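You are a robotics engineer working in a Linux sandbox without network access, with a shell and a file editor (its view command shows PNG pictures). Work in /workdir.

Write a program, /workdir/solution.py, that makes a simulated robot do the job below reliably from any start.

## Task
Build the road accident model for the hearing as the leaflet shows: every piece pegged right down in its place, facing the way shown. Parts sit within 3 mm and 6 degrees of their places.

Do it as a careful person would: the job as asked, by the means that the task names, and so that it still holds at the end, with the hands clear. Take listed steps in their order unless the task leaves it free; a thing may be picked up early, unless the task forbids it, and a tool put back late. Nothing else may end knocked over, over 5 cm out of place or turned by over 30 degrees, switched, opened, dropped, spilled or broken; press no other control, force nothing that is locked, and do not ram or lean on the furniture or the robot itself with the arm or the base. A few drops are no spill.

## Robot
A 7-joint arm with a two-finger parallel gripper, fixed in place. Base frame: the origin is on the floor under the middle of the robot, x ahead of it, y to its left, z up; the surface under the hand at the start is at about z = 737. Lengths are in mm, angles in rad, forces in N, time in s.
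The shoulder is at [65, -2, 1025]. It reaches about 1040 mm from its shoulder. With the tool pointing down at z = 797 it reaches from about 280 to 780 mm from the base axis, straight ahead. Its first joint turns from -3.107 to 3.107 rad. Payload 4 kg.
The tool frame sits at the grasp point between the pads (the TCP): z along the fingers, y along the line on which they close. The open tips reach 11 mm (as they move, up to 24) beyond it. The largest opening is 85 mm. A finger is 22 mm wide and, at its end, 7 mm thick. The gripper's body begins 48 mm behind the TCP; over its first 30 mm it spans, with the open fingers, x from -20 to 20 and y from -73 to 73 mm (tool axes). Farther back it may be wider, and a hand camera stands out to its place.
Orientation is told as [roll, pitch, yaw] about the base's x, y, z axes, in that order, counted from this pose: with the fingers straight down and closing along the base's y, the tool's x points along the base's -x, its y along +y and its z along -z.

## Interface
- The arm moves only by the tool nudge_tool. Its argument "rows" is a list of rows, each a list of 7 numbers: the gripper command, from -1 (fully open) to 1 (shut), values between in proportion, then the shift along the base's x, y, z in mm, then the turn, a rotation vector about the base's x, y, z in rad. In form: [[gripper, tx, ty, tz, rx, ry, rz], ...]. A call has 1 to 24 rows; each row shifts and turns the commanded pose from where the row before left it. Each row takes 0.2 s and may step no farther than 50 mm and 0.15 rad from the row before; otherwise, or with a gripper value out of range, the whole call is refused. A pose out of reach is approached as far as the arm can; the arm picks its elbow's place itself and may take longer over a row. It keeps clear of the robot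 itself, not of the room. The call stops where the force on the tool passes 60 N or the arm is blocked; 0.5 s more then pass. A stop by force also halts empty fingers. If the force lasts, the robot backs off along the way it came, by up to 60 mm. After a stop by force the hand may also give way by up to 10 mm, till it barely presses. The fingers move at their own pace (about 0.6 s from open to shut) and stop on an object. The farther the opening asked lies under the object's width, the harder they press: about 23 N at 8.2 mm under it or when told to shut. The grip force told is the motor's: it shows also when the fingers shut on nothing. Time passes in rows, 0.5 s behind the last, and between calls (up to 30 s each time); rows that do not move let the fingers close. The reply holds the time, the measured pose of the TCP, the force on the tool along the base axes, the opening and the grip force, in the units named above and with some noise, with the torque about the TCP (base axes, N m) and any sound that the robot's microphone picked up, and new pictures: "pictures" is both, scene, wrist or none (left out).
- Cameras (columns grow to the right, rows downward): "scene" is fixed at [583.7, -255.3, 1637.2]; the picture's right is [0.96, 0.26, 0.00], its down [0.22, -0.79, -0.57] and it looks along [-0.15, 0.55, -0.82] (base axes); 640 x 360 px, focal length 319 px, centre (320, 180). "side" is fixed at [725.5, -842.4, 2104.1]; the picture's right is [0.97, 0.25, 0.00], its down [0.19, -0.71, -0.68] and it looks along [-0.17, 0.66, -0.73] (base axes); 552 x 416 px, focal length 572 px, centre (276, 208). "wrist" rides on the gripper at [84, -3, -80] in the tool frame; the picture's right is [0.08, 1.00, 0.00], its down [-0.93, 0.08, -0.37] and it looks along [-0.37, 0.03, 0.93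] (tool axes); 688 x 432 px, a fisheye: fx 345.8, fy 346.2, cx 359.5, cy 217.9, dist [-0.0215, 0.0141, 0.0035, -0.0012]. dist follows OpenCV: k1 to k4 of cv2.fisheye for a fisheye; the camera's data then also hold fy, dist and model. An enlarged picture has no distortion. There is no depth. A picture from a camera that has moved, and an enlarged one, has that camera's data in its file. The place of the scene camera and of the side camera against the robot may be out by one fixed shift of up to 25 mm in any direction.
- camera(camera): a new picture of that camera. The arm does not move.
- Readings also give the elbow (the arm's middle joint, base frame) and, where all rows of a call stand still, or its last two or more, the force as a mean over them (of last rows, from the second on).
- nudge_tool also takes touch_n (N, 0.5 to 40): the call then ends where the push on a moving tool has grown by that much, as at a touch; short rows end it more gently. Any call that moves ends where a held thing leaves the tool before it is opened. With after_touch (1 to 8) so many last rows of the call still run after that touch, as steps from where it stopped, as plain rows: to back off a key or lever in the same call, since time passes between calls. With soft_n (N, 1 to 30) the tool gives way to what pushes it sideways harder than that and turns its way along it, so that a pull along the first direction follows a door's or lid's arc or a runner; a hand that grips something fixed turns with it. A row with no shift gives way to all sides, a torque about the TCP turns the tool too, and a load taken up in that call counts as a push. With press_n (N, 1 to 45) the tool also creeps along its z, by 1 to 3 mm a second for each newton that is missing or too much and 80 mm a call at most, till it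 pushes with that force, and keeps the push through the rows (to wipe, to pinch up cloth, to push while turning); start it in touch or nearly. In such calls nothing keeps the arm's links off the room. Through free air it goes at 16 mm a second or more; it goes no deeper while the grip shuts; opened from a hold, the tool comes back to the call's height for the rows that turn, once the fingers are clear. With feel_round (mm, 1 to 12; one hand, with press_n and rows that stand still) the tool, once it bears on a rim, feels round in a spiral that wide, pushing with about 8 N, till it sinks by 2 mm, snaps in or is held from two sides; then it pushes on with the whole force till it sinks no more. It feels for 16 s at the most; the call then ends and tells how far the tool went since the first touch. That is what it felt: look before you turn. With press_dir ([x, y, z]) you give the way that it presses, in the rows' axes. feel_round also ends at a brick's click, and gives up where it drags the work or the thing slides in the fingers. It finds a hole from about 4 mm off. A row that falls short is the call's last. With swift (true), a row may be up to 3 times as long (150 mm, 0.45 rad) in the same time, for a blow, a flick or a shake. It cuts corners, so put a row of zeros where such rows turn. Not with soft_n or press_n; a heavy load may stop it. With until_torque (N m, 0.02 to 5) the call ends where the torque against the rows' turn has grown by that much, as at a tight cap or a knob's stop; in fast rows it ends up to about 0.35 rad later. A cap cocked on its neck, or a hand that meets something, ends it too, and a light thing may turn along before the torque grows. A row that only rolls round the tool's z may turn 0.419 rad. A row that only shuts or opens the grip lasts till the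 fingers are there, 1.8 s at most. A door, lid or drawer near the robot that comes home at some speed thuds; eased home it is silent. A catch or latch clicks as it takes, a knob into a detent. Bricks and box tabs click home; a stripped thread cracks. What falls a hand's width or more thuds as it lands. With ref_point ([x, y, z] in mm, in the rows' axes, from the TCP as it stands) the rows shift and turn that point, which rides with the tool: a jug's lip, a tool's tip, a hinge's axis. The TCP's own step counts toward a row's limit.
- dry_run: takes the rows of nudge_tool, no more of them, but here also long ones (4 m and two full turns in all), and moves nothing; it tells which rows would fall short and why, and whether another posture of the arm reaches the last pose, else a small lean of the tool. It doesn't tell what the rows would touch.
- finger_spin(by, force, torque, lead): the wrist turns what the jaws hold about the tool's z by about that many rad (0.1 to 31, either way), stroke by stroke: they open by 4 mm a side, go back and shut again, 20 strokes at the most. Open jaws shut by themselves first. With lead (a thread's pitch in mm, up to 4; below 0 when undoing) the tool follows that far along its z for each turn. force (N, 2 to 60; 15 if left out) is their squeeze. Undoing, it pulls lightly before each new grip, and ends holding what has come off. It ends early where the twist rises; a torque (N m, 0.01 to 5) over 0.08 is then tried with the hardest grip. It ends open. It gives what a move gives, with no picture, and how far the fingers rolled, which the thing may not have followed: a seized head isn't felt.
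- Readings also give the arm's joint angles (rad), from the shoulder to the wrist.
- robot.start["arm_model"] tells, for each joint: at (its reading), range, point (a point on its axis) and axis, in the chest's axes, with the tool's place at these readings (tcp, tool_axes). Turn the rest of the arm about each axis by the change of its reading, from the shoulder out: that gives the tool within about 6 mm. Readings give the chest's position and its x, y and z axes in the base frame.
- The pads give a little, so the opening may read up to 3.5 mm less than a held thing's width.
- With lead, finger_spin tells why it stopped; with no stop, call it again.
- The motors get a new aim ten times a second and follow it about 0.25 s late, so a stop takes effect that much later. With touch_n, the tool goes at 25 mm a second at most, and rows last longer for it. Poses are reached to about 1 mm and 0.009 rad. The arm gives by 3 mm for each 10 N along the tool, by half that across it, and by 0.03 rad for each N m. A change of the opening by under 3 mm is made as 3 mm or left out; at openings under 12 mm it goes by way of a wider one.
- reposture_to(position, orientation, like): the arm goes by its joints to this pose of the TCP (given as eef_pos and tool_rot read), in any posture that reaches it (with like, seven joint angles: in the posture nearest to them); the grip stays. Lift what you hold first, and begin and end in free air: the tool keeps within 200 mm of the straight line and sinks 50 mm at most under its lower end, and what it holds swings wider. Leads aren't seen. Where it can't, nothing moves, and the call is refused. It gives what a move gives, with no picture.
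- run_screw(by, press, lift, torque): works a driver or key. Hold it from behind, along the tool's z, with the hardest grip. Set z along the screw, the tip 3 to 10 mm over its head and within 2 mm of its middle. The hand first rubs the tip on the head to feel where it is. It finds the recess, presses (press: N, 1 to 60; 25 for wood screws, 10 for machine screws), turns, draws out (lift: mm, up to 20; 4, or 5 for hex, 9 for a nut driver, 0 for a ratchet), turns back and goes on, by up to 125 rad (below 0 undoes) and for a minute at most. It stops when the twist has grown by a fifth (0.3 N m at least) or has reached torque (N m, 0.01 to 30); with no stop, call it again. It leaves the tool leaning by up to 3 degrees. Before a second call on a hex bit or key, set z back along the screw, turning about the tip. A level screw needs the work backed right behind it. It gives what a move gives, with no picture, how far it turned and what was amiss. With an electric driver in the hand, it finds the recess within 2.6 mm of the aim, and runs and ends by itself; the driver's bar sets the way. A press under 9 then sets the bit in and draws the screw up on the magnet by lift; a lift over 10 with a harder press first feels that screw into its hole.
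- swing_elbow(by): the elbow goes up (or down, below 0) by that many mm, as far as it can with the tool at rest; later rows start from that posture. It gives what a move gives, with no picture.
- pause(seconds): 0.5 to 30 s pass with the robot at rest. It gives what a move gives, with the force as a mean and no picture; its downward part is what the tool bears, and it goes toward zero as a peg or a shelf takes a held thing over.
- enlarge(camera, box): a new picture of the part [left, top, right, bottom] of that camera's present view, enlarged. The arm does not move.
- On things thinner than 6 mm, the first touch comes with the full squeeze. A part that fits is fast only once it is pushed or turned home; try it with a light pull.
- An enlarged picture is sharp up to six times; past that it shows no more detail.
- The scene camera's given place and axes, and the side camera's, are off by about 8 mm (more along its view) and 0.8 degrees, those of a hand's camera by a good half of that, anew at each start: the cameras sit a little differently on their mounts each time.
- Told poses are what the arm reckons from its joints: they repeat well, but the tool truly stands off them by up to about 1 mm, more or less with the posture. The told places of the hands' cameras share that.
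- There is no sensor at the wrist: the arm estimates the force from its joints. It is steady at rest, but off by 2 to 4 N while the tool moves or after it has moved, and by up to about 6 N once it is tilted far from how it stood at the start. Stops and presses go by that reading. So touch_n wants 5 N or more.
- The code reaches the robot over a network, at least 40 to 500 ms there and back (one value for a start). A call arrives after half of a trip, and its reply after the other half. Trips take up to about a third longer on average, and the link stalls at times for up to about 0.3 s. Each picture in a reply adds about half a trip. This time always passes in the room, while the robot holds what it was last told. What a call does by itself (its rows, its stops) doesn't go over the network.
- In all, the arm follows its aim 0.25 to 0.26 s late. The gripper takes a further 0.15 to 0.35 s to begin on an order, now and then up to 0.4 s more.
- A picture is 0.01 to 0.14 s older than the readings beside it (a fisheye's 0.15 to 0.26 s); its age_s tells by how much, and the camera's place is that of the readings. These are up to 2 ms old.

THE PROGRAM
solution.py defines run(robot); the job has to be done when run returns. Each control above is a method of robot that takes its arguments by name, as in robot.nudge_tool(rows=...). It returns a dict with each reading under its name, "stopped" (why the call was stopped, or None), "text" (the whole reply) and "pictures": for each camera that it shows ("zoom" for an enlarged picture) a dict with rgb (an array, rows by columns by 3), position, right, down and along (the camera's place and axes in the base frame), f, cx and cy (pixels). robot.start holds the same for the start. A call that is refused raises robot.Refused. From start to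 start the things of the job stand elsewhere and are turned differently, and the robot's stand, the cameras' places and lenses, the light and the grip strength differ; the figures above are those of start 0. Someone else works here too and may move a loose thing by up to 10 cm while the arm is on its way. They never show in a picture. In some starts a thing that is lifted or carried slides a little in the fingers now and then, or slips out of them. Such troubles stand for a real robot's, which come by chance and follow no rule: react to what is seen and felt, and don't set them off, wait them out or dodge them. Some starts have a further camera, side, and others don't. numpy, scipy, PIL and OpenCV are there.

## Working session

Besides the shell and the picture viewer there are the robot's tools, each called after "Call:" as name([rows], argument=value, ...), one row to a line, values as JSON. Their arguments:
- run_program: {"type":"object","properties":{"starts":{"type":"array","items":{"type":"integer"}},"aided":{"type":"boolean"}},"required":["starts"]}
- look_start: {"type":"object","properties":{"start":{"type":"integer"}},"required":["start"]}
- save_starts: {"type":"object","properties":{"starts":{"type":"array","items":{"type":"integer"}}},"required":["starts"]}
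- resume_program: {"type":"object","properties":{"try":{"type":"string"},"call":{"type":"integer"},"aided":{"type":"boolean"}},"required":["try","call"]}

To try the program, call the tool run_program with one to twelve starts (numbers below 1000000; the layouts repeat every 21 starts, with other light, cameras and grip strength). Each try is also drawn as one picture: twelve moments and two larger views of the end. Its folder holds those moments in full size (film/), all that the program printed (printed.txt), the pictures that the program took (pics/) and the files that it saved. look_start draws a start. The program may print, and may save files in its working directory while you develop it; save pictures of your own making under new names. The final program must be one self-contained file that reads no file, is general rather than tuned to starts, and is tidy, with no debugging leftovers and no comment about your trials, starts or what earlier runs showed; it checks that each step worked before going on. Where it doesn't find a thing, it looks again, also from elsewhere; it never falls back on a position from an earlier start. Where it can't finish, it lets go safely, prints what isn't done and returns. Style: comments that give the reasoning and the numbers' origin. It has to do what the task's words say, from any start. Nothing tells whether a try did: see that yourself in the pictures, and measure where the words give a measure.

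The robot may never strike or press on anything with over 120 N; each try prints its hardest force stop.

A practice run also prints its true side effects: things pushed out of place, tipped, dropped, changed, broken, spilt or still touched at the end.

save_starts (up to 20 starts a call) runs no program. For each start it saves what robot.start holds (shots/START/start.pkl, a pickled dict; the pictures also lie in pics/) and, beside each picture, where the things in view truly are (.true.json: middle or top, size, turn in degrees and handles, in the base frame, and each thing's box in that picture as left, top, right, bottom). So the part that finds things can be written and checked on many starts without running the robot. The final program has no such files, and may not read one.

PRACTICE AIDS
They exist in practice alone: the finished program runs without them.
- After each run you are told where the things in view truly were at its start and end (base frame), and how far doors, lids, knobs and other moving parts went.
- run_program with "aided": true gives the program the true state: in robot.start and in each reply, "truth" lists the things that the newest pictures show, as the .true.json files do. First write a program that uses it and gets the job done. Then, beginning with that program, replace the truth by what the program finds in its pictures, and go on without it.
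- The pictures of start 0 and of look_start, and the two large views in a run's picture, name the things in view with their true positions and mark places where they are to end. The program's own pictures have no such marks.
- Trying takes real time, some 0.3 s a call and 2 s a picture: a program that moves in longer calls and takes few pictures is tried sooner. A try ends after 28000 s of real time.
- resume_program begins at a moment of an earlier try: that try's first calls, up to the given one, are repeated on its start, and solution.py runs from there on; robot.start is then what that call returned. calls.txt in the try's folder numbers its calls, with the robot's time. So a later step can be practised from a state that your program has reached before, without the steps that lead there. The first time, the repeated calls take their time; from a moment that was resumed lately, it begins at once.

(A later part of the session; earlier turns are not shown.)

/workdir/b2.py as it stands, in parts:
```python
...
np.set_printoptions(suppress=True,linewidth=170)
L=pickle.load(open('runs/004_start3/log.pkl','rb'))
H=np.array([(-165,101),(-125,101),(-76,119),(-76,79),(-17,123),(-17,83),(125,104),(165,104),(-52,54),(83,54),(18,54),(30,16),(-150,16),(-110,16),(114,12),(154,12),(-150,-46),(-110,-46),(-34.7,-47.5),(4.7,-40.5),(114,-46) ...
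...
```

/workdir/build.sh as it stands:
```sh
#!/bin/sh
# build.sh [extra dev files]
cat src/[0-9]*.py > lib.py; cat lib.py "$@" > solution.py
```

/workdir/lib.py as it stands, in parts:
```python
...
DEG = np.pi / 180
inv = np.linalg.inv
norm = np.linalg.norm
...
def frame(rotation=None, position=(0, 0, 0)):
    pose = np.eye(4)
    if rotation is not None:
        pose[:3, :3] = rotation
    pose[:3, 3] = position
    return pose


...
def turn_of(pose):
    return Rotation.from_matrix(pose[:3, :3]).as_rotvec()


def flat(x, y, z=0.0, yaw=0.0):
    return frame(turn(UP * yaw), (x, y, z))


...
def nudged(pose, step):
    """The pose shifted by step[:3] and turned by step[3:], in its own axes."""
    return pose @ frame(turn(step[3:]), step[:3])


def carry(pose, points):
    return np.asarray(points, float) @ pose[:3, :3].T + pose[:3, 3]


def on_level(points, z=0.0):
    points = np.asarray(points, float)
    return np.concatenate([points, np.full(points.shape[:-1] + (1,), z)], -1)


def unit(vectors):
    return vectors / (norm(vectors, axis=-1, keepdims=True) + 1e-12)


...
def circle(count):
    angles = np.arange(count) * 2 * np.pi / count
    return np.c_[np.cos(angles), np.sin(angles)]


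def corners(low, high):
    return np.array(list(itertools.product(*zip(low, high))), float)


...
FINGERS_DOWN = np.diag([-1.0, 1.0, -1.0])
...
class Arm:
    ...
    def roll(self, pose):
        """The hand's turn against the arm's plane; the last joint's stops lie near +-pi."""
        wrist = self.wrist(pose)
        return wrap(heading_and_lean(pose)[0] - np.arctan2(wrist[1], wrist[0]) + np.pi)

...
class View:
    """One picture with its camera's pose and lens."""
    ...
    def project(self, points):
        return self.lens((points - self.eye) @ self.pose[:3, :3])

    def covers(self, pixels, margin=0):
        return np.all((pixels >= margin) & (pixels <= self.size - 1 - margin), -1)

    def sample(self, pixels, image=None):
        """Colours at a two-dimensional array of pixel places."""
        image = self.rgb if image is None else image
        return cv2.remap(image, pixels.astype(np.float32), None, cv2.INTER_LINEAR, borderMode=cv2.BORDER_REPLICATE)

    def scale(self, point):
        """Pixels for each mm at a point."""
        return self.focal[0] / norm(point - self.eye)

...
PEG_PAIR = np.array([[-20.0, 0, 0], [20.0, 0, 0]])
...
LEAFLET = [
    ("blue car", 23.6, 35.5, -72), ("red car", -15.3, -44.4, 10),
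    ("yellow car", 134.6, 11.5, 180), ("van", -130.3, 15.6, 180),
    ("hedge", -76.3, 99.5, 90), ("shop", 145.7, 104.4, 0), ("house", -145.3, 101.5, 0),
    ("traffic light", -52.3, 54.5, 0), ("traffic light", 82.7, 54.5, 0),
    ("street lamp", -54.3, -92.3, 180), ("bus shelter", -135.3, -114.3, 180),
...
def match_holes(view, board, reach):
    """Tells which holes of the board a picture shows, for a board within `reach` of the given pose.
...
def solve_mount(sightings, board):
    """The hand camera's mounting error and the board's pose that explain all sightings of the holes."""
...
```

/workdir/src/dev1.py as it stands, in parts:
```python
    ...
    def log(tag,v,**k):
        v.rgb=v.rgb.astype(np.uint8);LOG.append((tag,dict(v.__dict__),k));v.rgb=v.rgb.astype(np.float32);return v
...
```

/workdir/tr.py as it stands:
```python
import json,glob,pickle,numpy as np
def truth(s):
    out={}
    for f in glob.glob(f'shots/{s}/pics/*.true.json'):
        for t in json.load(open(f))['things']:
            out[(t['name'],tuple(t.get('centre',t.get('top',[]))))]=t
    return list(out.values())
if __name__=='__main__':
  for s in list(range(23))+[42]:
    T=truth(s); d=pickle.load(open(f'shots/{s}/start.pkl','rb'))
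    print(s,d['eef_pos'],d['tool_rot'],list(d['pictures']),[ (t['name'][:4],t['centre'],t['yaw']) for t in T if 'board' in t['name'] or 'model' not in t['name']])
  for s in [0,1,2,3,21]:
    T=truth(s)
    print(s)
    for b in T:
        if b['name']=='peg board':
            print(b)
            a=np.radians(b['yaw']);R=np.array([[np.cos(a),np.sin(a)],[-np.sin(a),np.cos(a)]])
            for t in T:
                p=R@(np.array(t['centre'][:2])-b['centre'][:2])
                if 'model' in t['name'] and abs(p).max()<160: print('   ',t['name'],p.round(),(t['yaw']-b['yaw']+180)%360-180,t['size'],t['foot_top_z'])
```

```bash
cd /workdir; sed -e 's/the force on the tool changed.*tool got/TOUCH/; s/; the commanded pose is now the measured one//' runs/008_start6/printed.txt | grep -v -E '^(eef|tool_rot|contact|mean|moment|opening|finger|j$)' | head -105 | cut -c1-170
```

```text
cal 0.0 [ 545.79  308.64 1042.25]
27 [511.31 293.66 752.94]
cal 0.4862980316402854 [580.44 287.4  942.96]
26 [509.48 291.18 753.34]
cal inf [436.95 233.17 900.09]
cal 0.0 [ 542.23  304.5  1001.68]
27 [507.49 291.39 753.85]
cal 0.0 [517.4  349.03 947.58]
25 [506.63 294.   753.86]
cal 0.0 [500.35 336.91 961.35]
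27 [508.76 295.14 753.15]
mount [ 1.93 -2.04 -2.59] [-0.1  -0.5   0.37] [509.09 293.42 755.54] [  0.    -0.01 -50.62] 0.159272918982612
== blue car 0.8916557404889149 (0, -15)
None [ 2.1 -0.4 -1.3] 53.1
grip 34.0 20.3 [ 0.5 -1.7 -1.5] [-1.02  0.47  0.08]
 lift 3 [ 1.1  0.8 -3. ] lift 6 [ 0.5 -0.5 -1.4]
 holes 17 [-0.4  -0.07  0.32] [ 0.26  0.41 14.38]
 down stopped in row 4: TOUCH [ 0.28 -0.03  8.39] [ 0.1  0.8 -1.3]
 feel stopped in row 3: it sank and bears again, or is held from two sides [ 0.89 -0.48 -0.4 ] [ 0.5 -0.4 -0.5] time_s: 43.2
== red car 0.0 (0, 0)
None [ 1.  -1.2 -0.9] 53.1
grip 34.0 19.7 [0.1 0.7 0. ] [ 0.38 -0.18 -0.18]
 lift 3 [-1.2  1.8 -0.9] lift 6 [-1.8  0.5 -2.6]
 holes 12 [ 0.11 -0.63  0.87] [-0.01 -0.29 14.21]
 down stopped in row 5: TOUCH [ 0.42 -0.18 -0.09] [ 2.4  0.5 -1.4]
== yellow car 0.5111757572018439 (0, 10)
None [ 1.9 -0.8 -2.4] 53.1
grip 34.0 20.4 [-0.1  0.4 -1.6] [-0.19 -0.1   0.21]
 lift 3 [-1.4  0.5 -1.6] lift 6 [ 0.5 -0.2 -0.5]
 holes 7 [ 0.22 -0.82  0.79] [ 0.07 -0.19 13.38]
 down None [-0.   -0.26 -0.51] [0.8 0.5 4.6]
== van 0.1118547428035653 (0, 0)
None [ 1.6  0.3 -1.7] 57.1
grip 38.0 20.0 [ 0.6 -1.1 -1.3] [-0.16  0.12  0.27]
 lift 3 [ 0.6  0.6 -2.8] lift 6 [-0.5  0.6 -1. ]
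 holes 12 [-0.64  1.63  0.2 ] [ 0.05  0.28 14.41]
 down stopped in row 4: TOUCH [0.22 0.86 8.51] [ 0.1  0.9 -1.7]
 feel stopped in row 3: it sank and bears again, or is held from two sides [ 0.79  1.61 -0.59] [ 0.8  0.9 -0.6] time_s: 129.8
== hedge 0.0 (180, 0)
None [ 2.  -1.  -0.2] 35.7
grip 16.0 19.9 [ 1.  -0.3  0.5] [-0.2  -0.1  -0.09]
 lift 3 [ 2.1  0.6 -1.2] lift 6 [ 2.   1.4 -2.2]
 holes 8 [-1.    0.58  0.58] [-0.54 -0.89 14.1 ]
 down stopped in row 3: TOUCH [ 0.21 -0.61 13.3 ] [ 0.6 -0.8 -2.5]
 feel stopped in row 3: it sank and bears again, or is held from two sides [0.26 0.37 3.1 ] [-0.7  1.3 -1.4] time_s: 157.3
== shop 0.055157879890104095 (270, 0)
None [ 0.6 -0.1 -1.4] 85.3
grip 76.0 19.7 [ 0.9  1.  -2.1] [-0.3  0.2 -0. ]
 lift 3 [ 1.2 -0.9 -2.8] lift 6 [ 1.3 -1.5 -2.4]
 holes 8 [-0.69  0.72  0.61] [-0.28 -0.17 14.28]
 down None [-0.11  0.2  -5.02] [2.  2.7 0.3]
== house 0.0 (270, 0)
None [0.5 0.6 0.7] 85.3
grip 73.9 19.7 [ 2.7 -0.1 -0.6] [ 0.07 -0.19 -0.41]
 lift 3 [ 1.3  1.6 -4.2] lift 6 [ 0.4  0.9 -4. ]
 holes 5 [-0.56 -1.4   0.76] [-0.52 -0.57 14.3 ]
 down stopped in row 5: TOUCH [-0.44 -0.24  0.2 ] [ 0.2 -0.2 -1.6]
== traffic light inf (90, -35)
== traffic light 0.7577180386818194 (270, 15)
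None [ 0.3  1.  -1.1] 32.8
grip 14.1 20.0 [ 2.1 -0.2  1.2] [ 0.2  -0.15 -0.33]
 lift 3 [ 0.3  0.4 -2.7] lift 6 [-0.7 -0.8 -3.3]
 holes 4 [-0.73 -0.06  0.41] [-0.4  -0.5  14.29]
 down None [-0.31  0.65  0.2 ] [-2.2 -1.1  6.3]
== street lamp 1.803303930431068 (90, 15)
None [ 1.   0.2 -1.5] 29.6
grip 12.0 19.3 [ 1.   0.2 -1.1] [ 0.22  0.07 -0.31]
 lift 3 [ 1.  -0.2 -1.5] lift 6 [ 0.2 -0.3 -3.2]
 holes 4 [-0.5   0.82  1.16] [-0.37 -0.13 13.61]
 down stopped in row 3: TOUCH [-0.28 -0.92 11.81] [ 0.8  1.8 -3.6]
 feel None [ 0.43 -3.97 -2.29] [ 0.2 -0.8  4.6] time_s: 282.0
== bus shelter 0.0 (90, 0)
None [ 1.5  0.6 -2.5] 85.3
grip 65.5 20.2 [ 1.   0.8 -3.4] [-0.42  0.27 -0.14]
 lift 3 [ 0.5  1.7 -1.6] lift 6 [ 1.2  1.  -3. ] down stopped in row 3: TOUCH [-0.15 -1.2  13.02] [ 1.1  1.5 -1.1]
 feel stopped in row 3: it sank and bears again, or is held from two sides [-0.34  1.95  0.13] [ 1.   0.4 -1.1] time_s: 320.1
== tree 0.10916364455701968 (180, 0)
None [ 0.4 -0.3 -3.4] 60.5
grip 39.9 19.8 [ 1.  -2.  -2.9] [-0.27  0.36 -0.31]
 lift 3 [ 0.6  0.7 -2.6] lift 6 [ 1.1 -1.4 -4. ]
 holes 5 [0.96 0.44 1.46] [ 0.51 -0.05 13.6 ]
 down stopped in row 3: TOUCH [0.64 0.74 9.9 ] [ 0.6  0.3 -0.4]
 feel stopped in row 3: it sank and bears again, or is held from two sides [ 1.17  1.37 -3.67] [-1.3 -1.4 -1.6] time_s: 354.3
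== tree 0.17443570352929055 (0, 0)
None [ 1.2  0.8 -2.8] 60.5
grip 39.9 19.6 [ 1.1  0.7 -2.5] [-0.37  0.39  0.09]
 lift 3 [ 0.6 -0.2 -1.1] lift 6 [ 2.3  1.1 -1.4] down stopped in row 5: TOUCH [ 1.1  0.5 -0.2] [-0.3  2.1  1. ]
```

View /workdir/runs/008_start6/film.png

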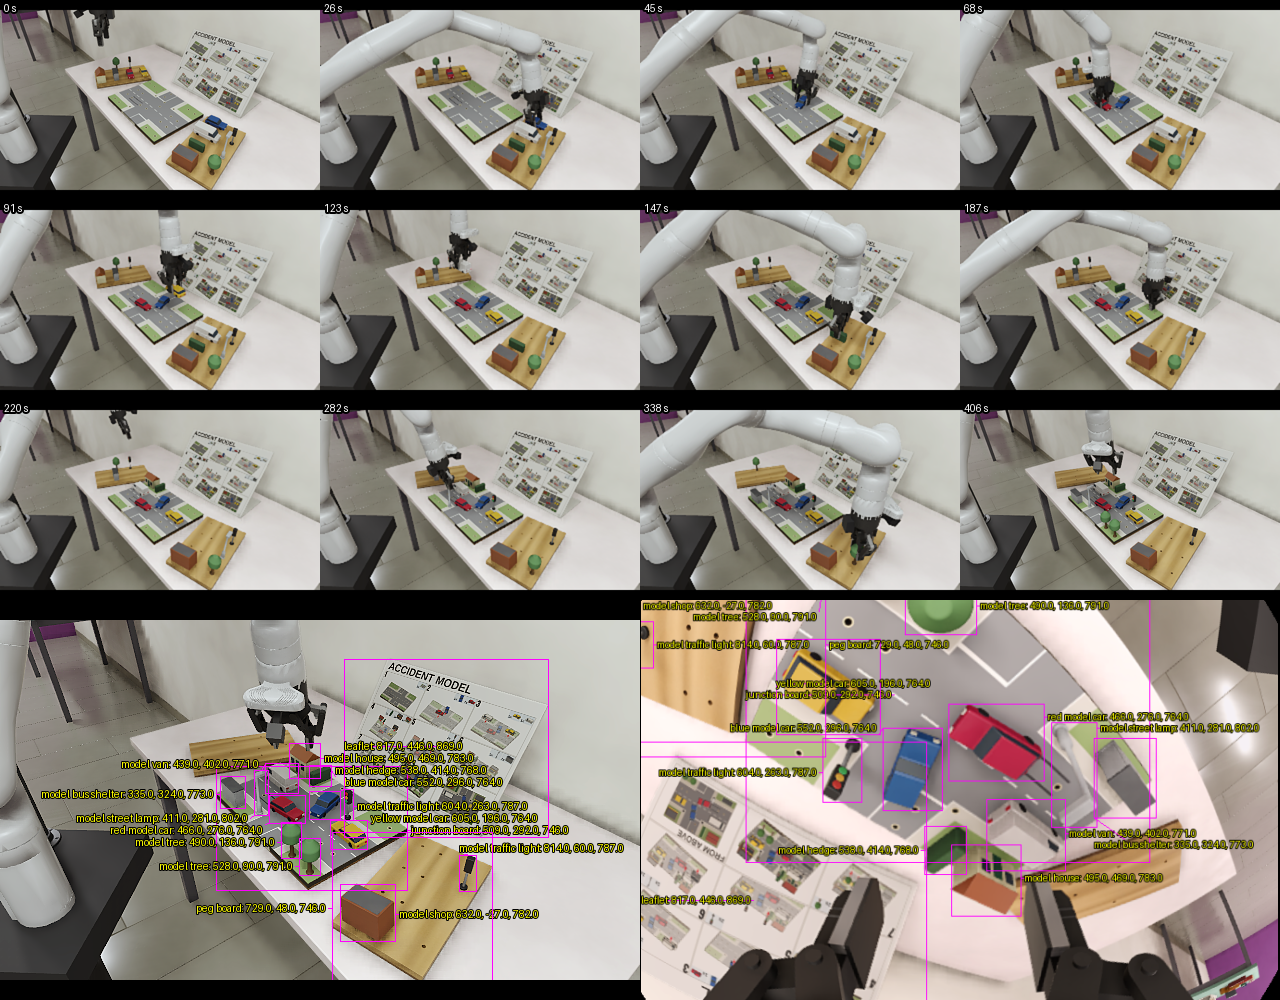

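```bash
cd /workdir; cat > dv.py <<'E'
from lib import *
import pickle,sys,time,glob
np.set_printoptions(suppress=True,precision=2,linewidth=170)
def mk(d):
    v=View.__new__(View);v.__dict__.update(d)
    if v.rgb.ndim<3: v.rgb=cv2.imdecode(v.rgb,1)
    v.rgb=v.rgb.astype(np.float32);return v
def load(run):
    L,c,m=pickle.load(open(f'runs/{run}/log.pkl','rb'));return L,c,m
def sheet(ims,n,s,fn='m.png',labels=None):
    ims=[cv2.resize(np.clip(i,0,255).astype(np.uint8),(s,s*i.shape[0]//i.shape[1]),interpolation=cv2.INTER_AREA) for i in ims]
    h=max(i.shape[0] for i in ims);ims=[np.pad(i,((0,h-i.shape[0]),(0,0),(0,0))) for i in ims]
    for i,l in zip(ims,labels or []): cv2.putText(i,str(l),(2,12),0,.45,(255,0,255),1)
    while len(ims)%n: ims.append(ims[0]*0)
    cv2.imwrite(fn,np.vstack([np.hstack(ims[i:i+n]) for i in range(0,len(ims),n)])[:,:,::-1])
E
python3 - <<'E'
from dv import *
L,c,m=load('008_start6')
S=[(t,d['rgb'] if t!='scene' else d['rgb'][:,140:500]) for n in ('blue car','hedge','shop','street lamp','bus shelter','traffic light') for t,d,k in L if k.get('name')==n and t in('near','grip','lift','scene','hover','down')]
sheet([s[1] for s in S],6,290,labels=[s[0] for s in S])
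E
```

```text
(no output)
```

View /workdir/m.png

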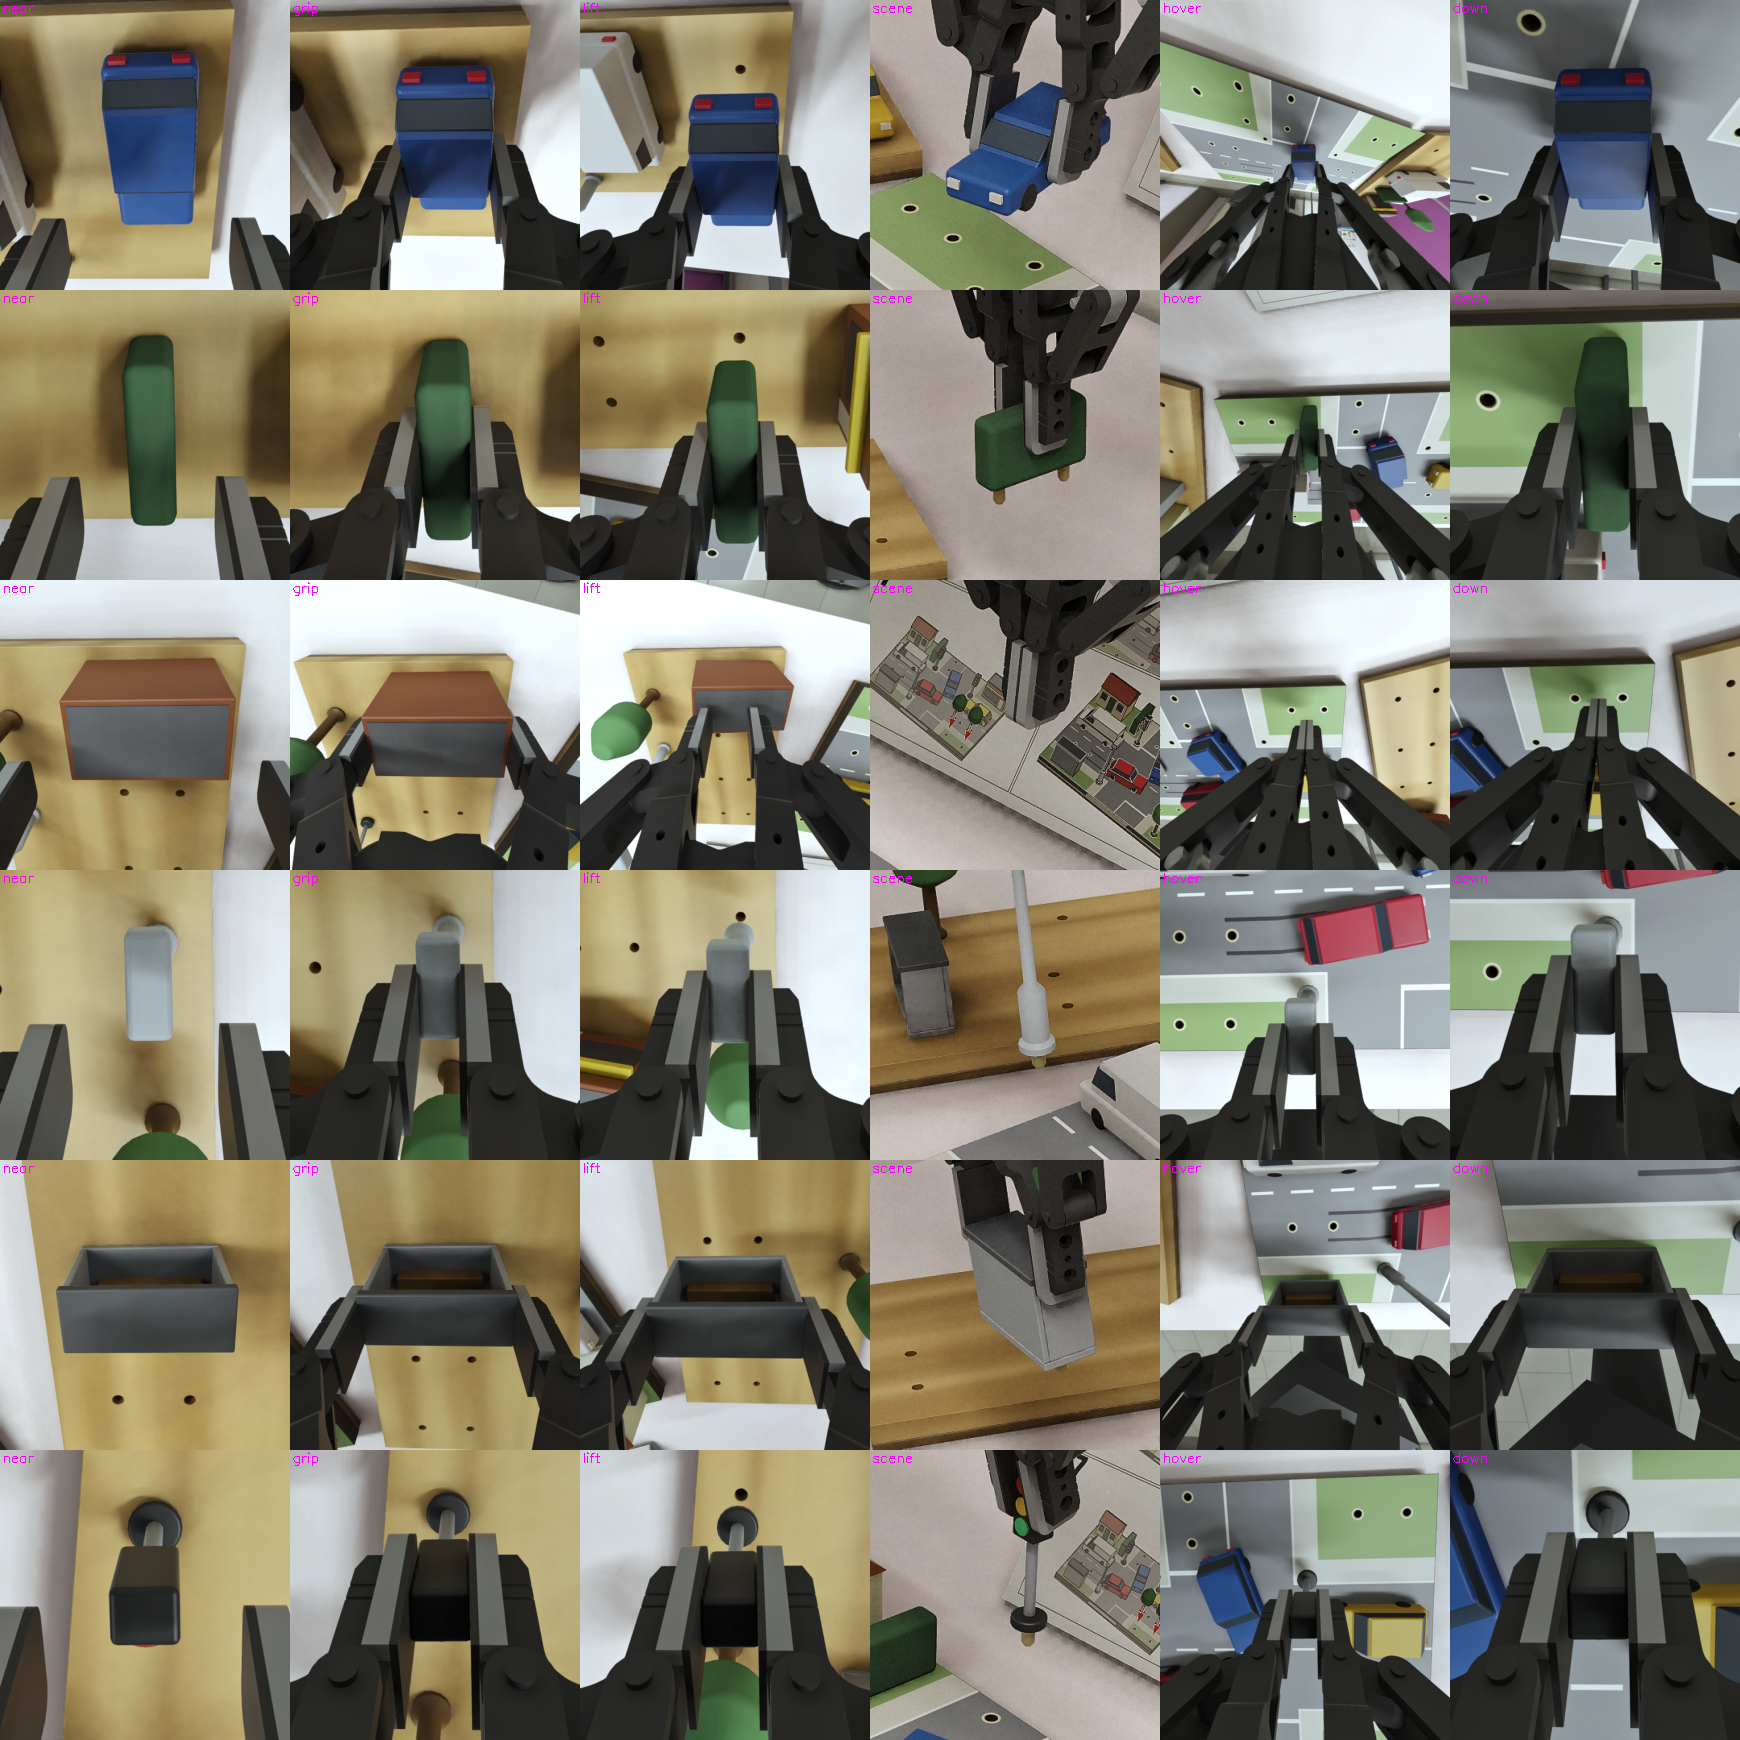

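```bash
cd /workdir
cat > src/50_solids.py <<'E'
# ---------------------------------------------------------------- solid models


class Solid:
    """A convex part: its faces as planes, and its edges with the two faces that meet there."""

    def __init__(self, points, colour=None):
        hull = ConvexHull(points)
        self.colour = colour
        self.points = hull.points[hull.vertices]
        self.volume = hull.volume
        self.planes = hull.equations[np.unique(hull.equations.round(4) + 0.0, axis=0, return_index=True)[1]]
        face, side = np.nonzero(hull.neighbors > np.arange(len(hull.neighbors))[:, None])
        normals = np.stack([hull.equations[face, :3], hull.equations[hull.neighbors[face, side], :3]], 1)
        ends = hull.points[np.stack([hull.simplices[face, (side + k) % 3] for k in (1, 2)], 1)]
        real = np.sum(normals[:, 0] * normals[:, 1], -1) < 0.9999
        self.edges, self.edge_normals = ends[real], normals[real]


def block(x, y, z, colour=None, radius=0.0):
    """A box over these ranges (one number stands for +- that), with its edges rounded."""
    low, high = np.array([sorted((-span, span) if np.isscalar(span) else span) for span in (x, y, z)]).T
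    if not radius:
        return Solid(corners(low, high), colour)
    # A ball of 26 points, widened by 4 % so that its flats and its corners err alike.
    ball = 1.04 * radius * unit(np.array([way for way in itertools.product((-1, 0, 1), repeat=3) if any(way)]))
    points = (corners(low + radius, high - radius)[:, None] + ball).reshape(-1, 3)
    return Solid(np.clip(points, low, high), colour)


def turned(profile, colour=None, sides=16):
    """A body round the z axis from (radius, z) pairs."""
    return Solid(np.vstack([on_level(radius * circle(sides), z) for radius, z in profile]), colour)


def prism(outline, y, colour):
    """An outline in x and z, drawn out over a range of y."""
    return Solid([(x, side, z) for x, z in outline for side in y], colour)


class Shape:
    """A thing made of convex parts, in its own axes."""

    def __init__(self, parts, spacing=2.0):
        self.parts = parts
        self.colours = [part.colour for part in parts]
        self.planes = np.vstack([part.planes for part in parts]).astype(np.float32)
        self.firsts = np.cumsum([0] + [len(part.planes) for part in parts[:-1]])
        points = np.vstack([part.points for part in parts])
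        self.hull = points[ConvexHull(points).vertices]
        self.middle = (points.min(0) + points.max(0)) / 2
        self.radius = norm(points - self.middle, axis=1).max()
        # Marks are spread along all edges; each stands for a length of its edge.
        edges = np.vstack([part.edges for part in parts])
        lengths = norm(edges[:, 1] - edges[:, 0], axis=1)
        counts = np.ceil(lengths / spacing).astype(int)
        which = np.repeat(np.arange(len(edges)), counts)
        along = np.concatenate([(np.arange(count) + 0.5) / count for count in counts])[:, None]
        self.marks = edges[which, 0] * (1 - along) + edges[which, 1] * along
        self.tangents = unit(edges[which, 1] - edges[which, 0])
        self.lengths = (lengths / counts)[which]
        self.normals = np.vstack([part.edge_normals for part in parts])[which]
        # Faces that meet at over 50 degrees make a true edge; flatter ones only model a curve.
        self.sharp = np.sum(self.normals[:, 0] * self.normals[:, 1], -1) < np.cos(50 * DEG)

    def hit(self, eye, rays, grown=0.0):
        """How far each ray from the eye goes to the shape (infinite for a miss), and which part it meets."""
        slope = self.planes[:, :3] @ np.float32(rays.T)
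        slope[slope == 0] = 1e-9
        reach = np.float32(grown - self.planes[:, :3] @ eye - self.planes[:, 3])[:, None] / slope
        enter = np.maximum.reduceat(np.where(slope < 0, reach, -np.inf), self.firsts)
        leave = np.minimum.reduceat(np.where(slope > 0, reach, np.inf), self.firsts)
        enter[(enter > leave) | (enter < 0)] = np.inf
        return enter.min(0), enter.argmin(0)

    def hides(self, eye, points, grown=0.0):
        return self.hit(eye, unit(points - eye), grown)[0] < norm(points - eye, axis=1)

    def gap(self, points):
        """A lower bound on each point's distance from the shape; below 0 inside it."""
        beyond = self.planes[:, :3] @ np.float32(points.T) + self.planes[:, 3:]
        return np.maximum.reduceat(beyond, self.firsts).min(0)

    def outline(self, eye):
        """The numbers of the marks that lie on edges seen from the eye."""
        facing = np.einsum("nkd,nd->nk", self.normals, eye - self.marks) > 0
        marks = np.nonzero((facing[:, 0] != facing[:, 1]) | (self.sharp & facing[:, 0]))[0]
        return marks[~self.hides(eye, self.marks[marks], -0.05)]


E
cat > pm.py <<'E'
# parametric models for dimension fitting
from dv import *
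def pegs(places): return [turned([(1.2,-10),(2.9,-7.5),(2.9,z)],'wood',10) for z in [0]] if places==1 else [Solid(turned([(1.2,-10),(2.9,-7.5),(2.9,3)],None,10).points+p,'wood') for p in PEG_PAIR]
def wheels(x0,x1,z,r,w): return [prism(r*circle(14)+[x,z],(s*(w-4),s*w),'black') for x in (x0,x1) for s in (-1,1)]
def lamps(L,e,y0,y1,z0,z1,t0,t1): return [block((k*(L-2),k*e),(s*y0,s*y1),z,c) for k,c,z in ((1,'white',(z0,z1)),(-1,'red',(t0,t1))) for s in (-1,1)]
def car(L=41,W=17,z0=3,z1=17,r=3,a0=-38,a1=16,aw=15.5,b0=-31,b1=7,bw=13.5,bz=27.5,c0=-31,c1=7,cw=13.5,cz=29,w0=-26,w1=26,wz=6,wr=6,ww=17.5,e=42,y0=7,y1=13,l0=10,l1=14,t0=10,t1=14):
    return [block(L,W,(z0,z1),'paint',r),Solid(np.vstack([corners((a0,-aw,z1),(a1,aw,z1)),corners((b0,-bw,bz),(b1,bw,bz))]),'glass'),block((c0,c1),cw,(bz,cz),'paint')]+wheels(w0,w1,wz,wr,ww)+lamps(L,e,y0,y1,l0,l1,t0,t1)
def van(L=48,W=19,z0=3,z1=19,r=3,a0=-47,a1=38,aw=18,b0=-47,b1=28,bw=17.5,bz=43,g0=26,g1=40,gw=16,gx0=35.6,gx1=29.8,s0=14,s1=33,s2=28,sz0=27,sz1=39,w0=-30,w1=30,wz=6,wr=6,ww=19.5,e=49,y0=9,y1=15,l0=10,l1=14,t0=10,t1=14):
    return [block(L,W,(z0,z1),'white',r),Solid(np.vstack([corners((a0,-aw,z1-1),(a1,aw,z1-1)),corners((b0,-bw,bz),(b1,bw,bz))]),'white'),prism([(s0,g0),(gx0,g0),(gx1,g1),(s0,g1)],(-aw-.3,aw+.3),'glass')]+wheels(w0,w1,wz,wr,ww)+lamps(L,e,y0,y1,l0,l1,t0,t1)
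def hedge(L=30,W=8,H=36,r=4): return [block(L,W,(0,H),'hedge',r)]
def shop(L=38,W=22,H=51,rl=36,rw=20,rz=52,al=36,ay=-29,a0=33,a1=38,w0=-32,w1=12,wz0=8,wz1=30,d0=17,d1=31,dz=30):
    return [block(L,W,(0,H),'brick'),block(rl,rw,(H-1,rz),'slate'),block(al,(ay,-W),(a0,a1),'yellow'),block((w0,w1),(-W-.5,-W+1),(wz0,wz1),'glass'),block((d0,d1),(-W-.5,-W+1),(0,dz),'cream')]
def house(L=35,W=22,H=46,rl=37,rw=25,rz=66,w0=13,w1=28,wz0=18,wz1=33,d=7,dz=30):
    return [block(L,W,(0,H+.5),'cream'),Solid([(s*rl,y,z) for s in (-1,1) for y,z in ((-rw,H),(rw,H),(0,rz))],'tile'),block(d,(-W-.5,-W+1),(0,dz),'hedge')]+[block((s*w0,s*w1),(-W-.5,-W+1),(wz0,wz1),'glass') for s in (-1,1)]
def shelter(L=31,y0=-12,y1=12,f=3,H=43,rl=33,r0=-14,r1=14,rz=47,t=3,sy=-11,bl=24,b0=0,bz0=10,bz1=14):
    return [block(L,(y0,y1),(0,f),'steel'),block(L,(y1-t,y1),(f-1,H+1),'steel'),block(rl,(r0,r1),(H,rz),'slate'),block(bl,(b0,y1-t+1),(bz0,bz1),'bark')]+[block((s*L,s*(L-t)),(sy,y1-1),(f-1,H+1),'steel') for s in (-1,1)]
def light(br=8,bz=4,pr=2.5,W=7,y0=-6,y1=6,z0=45,z1=75,lr=3.7,ly=-7.5,l0=51,ld=9,r=1.5):
    return [turned([(br,0),(br,bz)],'black',20),turned([(pr,bz-1),(pr,z0+1)],'steel',12),block(W,(y0,y1),(z0,z1),'black',r)]+[prism(lr*circle(12)+[0,l0+ld*i],(ly,y0+1),c) for i,c in enumerate(('green','yellow','red'))]
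def lamp(br=8,bz=3,sr=5,s1=4.5,sz=20,sz2=24,pr=2.8,pr1=2.3,W=6,y0=-26,y1=4,z0=98,z1=105,r=2):
    return [turned([(br,0),(br,bz)],'zinc',20),turned([(sr,bz-1),(s1,sz),(pr,sz2)],'zinc'),turned([(pr,sz),(pr1,z0+1)],'zinc',12),block(W,(y0,y1),(z0,z1),'zinc',r)]
def tree(br=8,bz=3,tr=4.5,tr1=4,r0=8,z0=32,r1=18,z1=40,r2=20,z2=52,r3=17,z3=66,r4=7,z4=79,r5=1,z5=82):
    return [turned([(br,0),(br,bz)],'bark',20),turned([(tr,bz-1),(tr1,z0+1)],'bark',12),turned([(r0,z0),(r1,z1),(r2,z2),(r3,z3),(r4,z4),(r5,z5)],'leaf',24)]
F=dict(car=car,van=van,hedge=hedge,shop=shop,house=house,shelter=shelter,light=light,lamp=lamp,tree=tree)
E
cat > mkdata.py <<'E'
from dv import *
from tr import truth
D={}
# start 3
S=[];board=flat(503,358,756,-40*DEG);mounts=[]
def tp(r): return frame(Rotation.from_euler('xyz',r['tool_rot']).as_matrix()@FINGERS_DOWN,r['eef_pos'])
for run in ('004_start3','006_start3'):
    for t,rd,r in pickle.load(open(f'runs/{run}/log.pkl','rb')):
        if t=='board' and 'zoom' in r['pictures']:
            v=View(r['pictures']['zoom']);m=match_holes(v,board,15)
            if m: S.append((v,*m[:2]))
corr,board,rms=solve_mount(S,board);print(corr,board,rms)
def pk(v): d=dict(v.__dict__);d['rgb']=cv2.imencode('.png',v.rgb.astype(np.uint8))[1];return d
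for t,rd,r in pickle.load(open(f'runs/006_start3/log.pkl','rb')):
    if isinstance(t,dict):
        k=t['name'].split()[-1];v=View(r['pictures']['zoom'],corr);v.tool=tp(rd)
        src=flat(*t['centre'][:2],board[2,3],t['yaw']*DEG)@flat(0,{'shop':3.5,'lamp':9}.get(k,0))
        if v.covers(v.project(np.array(t['centre'])),50): D.setdefault(k,[]).append(dict(v=pk(v),pose=src,tag='mv',name=t['name'].replace('model ',''),start=3))
L,c,m=load('008_start6')
for t,d,k in L:
    if t in ('above','near','grip','set') and not (t=='set' and k['name']=='shop'): D[k['name'].split()[-1]].append(dict(v=pk(mk(d)),pose=k['pose'],tag=t,name=k['name'],start=6))
    if t=='end':
        v=mk(d)
        for n,x,y,f in LEAFLET:
            if n=='shop' or x==-52.3: continue
            p=k['board']@flat(x,y,0,f*DEG)
            if v.covers(v.project(carry(p,[0,0,25])),230): D[n.split()[-1]].append(dict(v=pk(v),pose=p,tag=t,name=n,start=6))
print({k:len(v) for k,v in D.items()});pickle.dump(D,open('data.pkl','wb'))
E
./build.sh; python3 mkdata.py
cat > dim.py <<'E'
from pm import *
import inspect,json,os
D=pickle.load(open('data.pkl','rb'))
def edges(v,S,pose,rng):
    eye=carry(inv(pose),v.eye);i=S.outline(eye);X=carry(pose,S.marks[i]);uv=v.project(X);t=unit(v.project(X+.5*S.tangents[i]@pose[:3,:3].T)-uv);n=t[:,::-1]*[1,-1]
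    ok=v.covers(uv,10);i,uv,t,n=i[ok],uv[ok],t[ok],n[ok]
    sc=v.scale(pose[:3,3]);s=np.arange(-3*rng*sc-2,3*rng*sc+2,.5)
    pr=sum(v.sample(uv[:,None]+n[:,None]*s[:,None]+t[:,None]*o,v.lg) for o in (-2,0,2))/3
    g=norm(np.gradient(pr,axis=1),axis=2);pk=(g>np.roll(g,1,1))&(g>=np.roll(g,-1,1));pk[:,[0,-1]]=0
    w=pk*g/(g+.02)*np.exp(-.5*(s/sc/rng)**2);k=w.argmax(1).clip(1,len(s)-2);j=np.arange(len(i));a,b,c=g[j,k-1],g[j,k],g[j,k+1]
    off=s[k]+.25*np.clip((c-a)/(2*b-a-c+1e-9),-1,1)
    return i,uv,n,off,w[j,k]**2*S.lengths[i],sc
def fit(kind,P,fixed,show):
    f=F[kind];names=[n for n in P if n not in fixed];V=[]
    for d in D[kind]:
        v=mk(d['v']);v.lg=cv2.GaussianBlur(np.log(v.rgb+25),(0,0),1.0);V.append(v)
    poses=[d['pose'].copy() for d in D[kind]];P0=dict(P);Q=[0]*len(V)
    for it,rng in enumerate([1.5,1.2,1,1,1,.8,.8,.6,.6,.5,.4,.4,.3,.3,.25,.25]):
        S=Shape(f(**P));m=len(names)
        # derivative of marks: nearest edge line of perturbed model
        dM=[]
        from scipy.spatial import cKDTree
        key=lambda S:np.c_[S.marks,S.normals.sum(1)*3,abs(S.tangents)*3]
        for nme in names:
            S2=Shape(f(**{**P,nme:P[nme]+.02}));dd,j=cKDTree(key(S2)).query(key(S));e=S2.marks[j]-S.marks;e-=S2.tangents[j]*np.sum(e*S2.tangents[j],1,keepdims=True);e[norm(e,axis=1)>.05]=0;dM.append(e/.02)
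        N=m+6*len(V);H=np.zeros((N,N));b=np.zeros(N)
        for q,(v,pose) in enumerate(zip(V,poses)):
            i,uv,n,off,w,sc=edges(v,S,pose,rng);Q[q]=w.sum()/S.lengths[i].sum()
            J=[np.sum((v.project(carry(pose,S.marks[i]+.01*e[i]))-uv)*n,1)/.01*(it>2) for e in dM]+[np.sum((v.project(carry(nudged(pose,e*1e-4),S.marks[i]))-uv)*n,1)/1e-4 for e in np.eye(6)]
            J=np.array(J).T/sc;ix=np.r_[:m,m+6*q:m+6*q+6];W=w/rng**2/10
            H[np.ix_(ix,ix)]+=J.T@(J*W[:,None]);b[ix]+=J.T@(W*off/sc)
            dlt=inv(pose)@D[kind][q]['pose'];pw=1/np.array([1.5,1.5,.7,.004,.004,.02])**2;H[ix[m:],ix[m:]]+=pw;b[ix[m:]]+=pw*np.r_[dlt[:3,3],turn_of(dlt)]
        H[range(m),range(m)]+=1;b[:m]+=[.25*(P0[n]-P[n]) for n in names]
        x=np.linalg.solve(H,b)
        for k,n in enumerate(names): P[n]+=x[k]
        poses=[nudged(p,x[m+6*q:m+6*q+6]) for q,p in enumerate(poses)]
    sd=np.sqrt(np.diag(inv(H)))
    print(kind,' '.join(f"{n}={P[n]:.1f}"+('?' if sd[k]>.25 else '') for k,n in enumerate(names)));print('  Q',np.array(Q));print('  dz',np.array([(inv(d['pose'])@p)[2,3] for d,p in zip(D[kind],poses)]).round(1))
    S=Shape(f(**P),1.);ims=[]
    for v,pose in zip(V,poses):
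        uv=v.project(carry(pose,S.marks[S.outline(carry(inv(pose),v.eye))]));c=(uv.max(0)+uv.min(0))/2;k=440/(np.ptp(uv,axis=0).max()*1.1)
        im=cv2.warpAffine((255*(v.rgb/255)**.7).astype(np.uint8),np.c_[np.eye(2)*k,220-k*c],(440,440),flags=cv2.INTER_CUBIC)
        for p in ((uv-c)*k+220).round().astype(int): im[p[1],p[0]]=(0,255,255)
        ims.append(im)
    pickle.dump((P,poses),open(f'fit_{kind}.pkl','wb'))
    return [ims[i] for i in show] if show else ims
if __name__=='__main__':
    out=[]
    for a in sys.argv[1:]:
        k,*r=a.split(':');P={n:float(p.default) for n,p in inspect.signature(F[k]).parameters.items()}
        out+=fit(k,P,r[1].split(',') if len(r)>1 else [],eval('['+r[0]+']') if r else None)
    sheet(out,4,440)
E
time python3 dim.py car:0,2,4,10 van:1,2,3,4 shop:0,1,2,3
```

```text
[[ 1.   -0.    0.   -2.16]
 [ 0.    1.    0.    0.79]
 [-0.   -0.    1.   -1.55]
 [ 0.    0.    0.    1.  ]] [[  0.77   0.64   0.   503.48]
 [ -0.64   0.77   0.   358.  ]
 [  0.    -0.     1.   756.47]
 [  0.     0.     0.     1.  ]] 0.08107769545898293
{'car': 26, 'van': 9, 'hedge': 9, 'shop': 8, 'light': 14, 'lamp': 9, 'tree': 18, 'shelter': 11, 'house': 11}
car L=41.5 W=17.1 z0=2.6 z1=17.6 r=3.3 a0=-38.7 a1=17.0 aw=16.0 b0=-31.0 b1=6.0 bw=15.5 bz=28.1 c0=-31.0 c1=7.2 cw=15.5 cz=28.1 w0=-26.2 w1=25.9 wz=6.5 wr=6.2 ww=17.3 e=42.2 y0=8.1 y1=14.2 l0=10.0? l1=13.2? t0=10.5? t1=13.7?
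  Q [0.34 0.4  0.34 0.24 0.32 0.36 0.29 0.33 0.36 0.33 0.3  0.42 0.41 0.32 0.44 0.47 0.47 0.34 0.42 0.49 0.45 0.37 0.42 0.4  0.3  0.31]
  dz [-0.4  0.3 -0.3  0.   0.1  0.1 -0.1 -0.3 -0.2 -0.2 -0.1  0.2 -0.4 -0.5 -0.3  0.4  0.1 -0.5  0.1  0.3  0.9  0.5  0.7 -0.3 -0.3  0.2]
van L=49.1 W=19.2 z0=3.4? z1=18.9? r=2.5? a0=-47.5 a1=38.2? aw=17.4 b0=-48.1 b1=26.7 bw=17.5 bz=42.5? g0=25.5? g1=38.8? gw=16.0? gx0=36.2 gx1=28.1? s0=12.3 s1=33.0? s2=28.0? sz0=27.0? sz1=39.0? w0=-30.3 w1=30.4 wz=6.5? wr=6.3 ww=19.2 e=49.0? y0=8.9? y1=15.0? l0=10.0? l1=14.7? t0=9.4? t1=13.1?
  Q [0.44 0.39 0.45 0.42 0.39 0.42 0.43 0.33 0.23]
  dz [ 0.1 -0.5 -0.7 -0.2 -0.3  0.3  0.7  0.5 -0.1]
shop L=37.8 W=21.8 H=51.6 rl=35.1 rw=19.8 rz=53.0 al=35.7 ay=-28.9 a0=33.3? a1=38.7 w0=-32.3? w1=11.9 wz0=9.3 wz1=30.0? d0=17.7 d1=31.6? dz=30.0?
  Q [0.25 0.42 0.4  0.38 0.36 0.43 0.5  0.51]
  dz [-0.2  0.4  0.3 -0.7  0.3 -0.   0.2  0.1]
real	0m14.242s
user	0m16.512s
sys	0m0.169s
```

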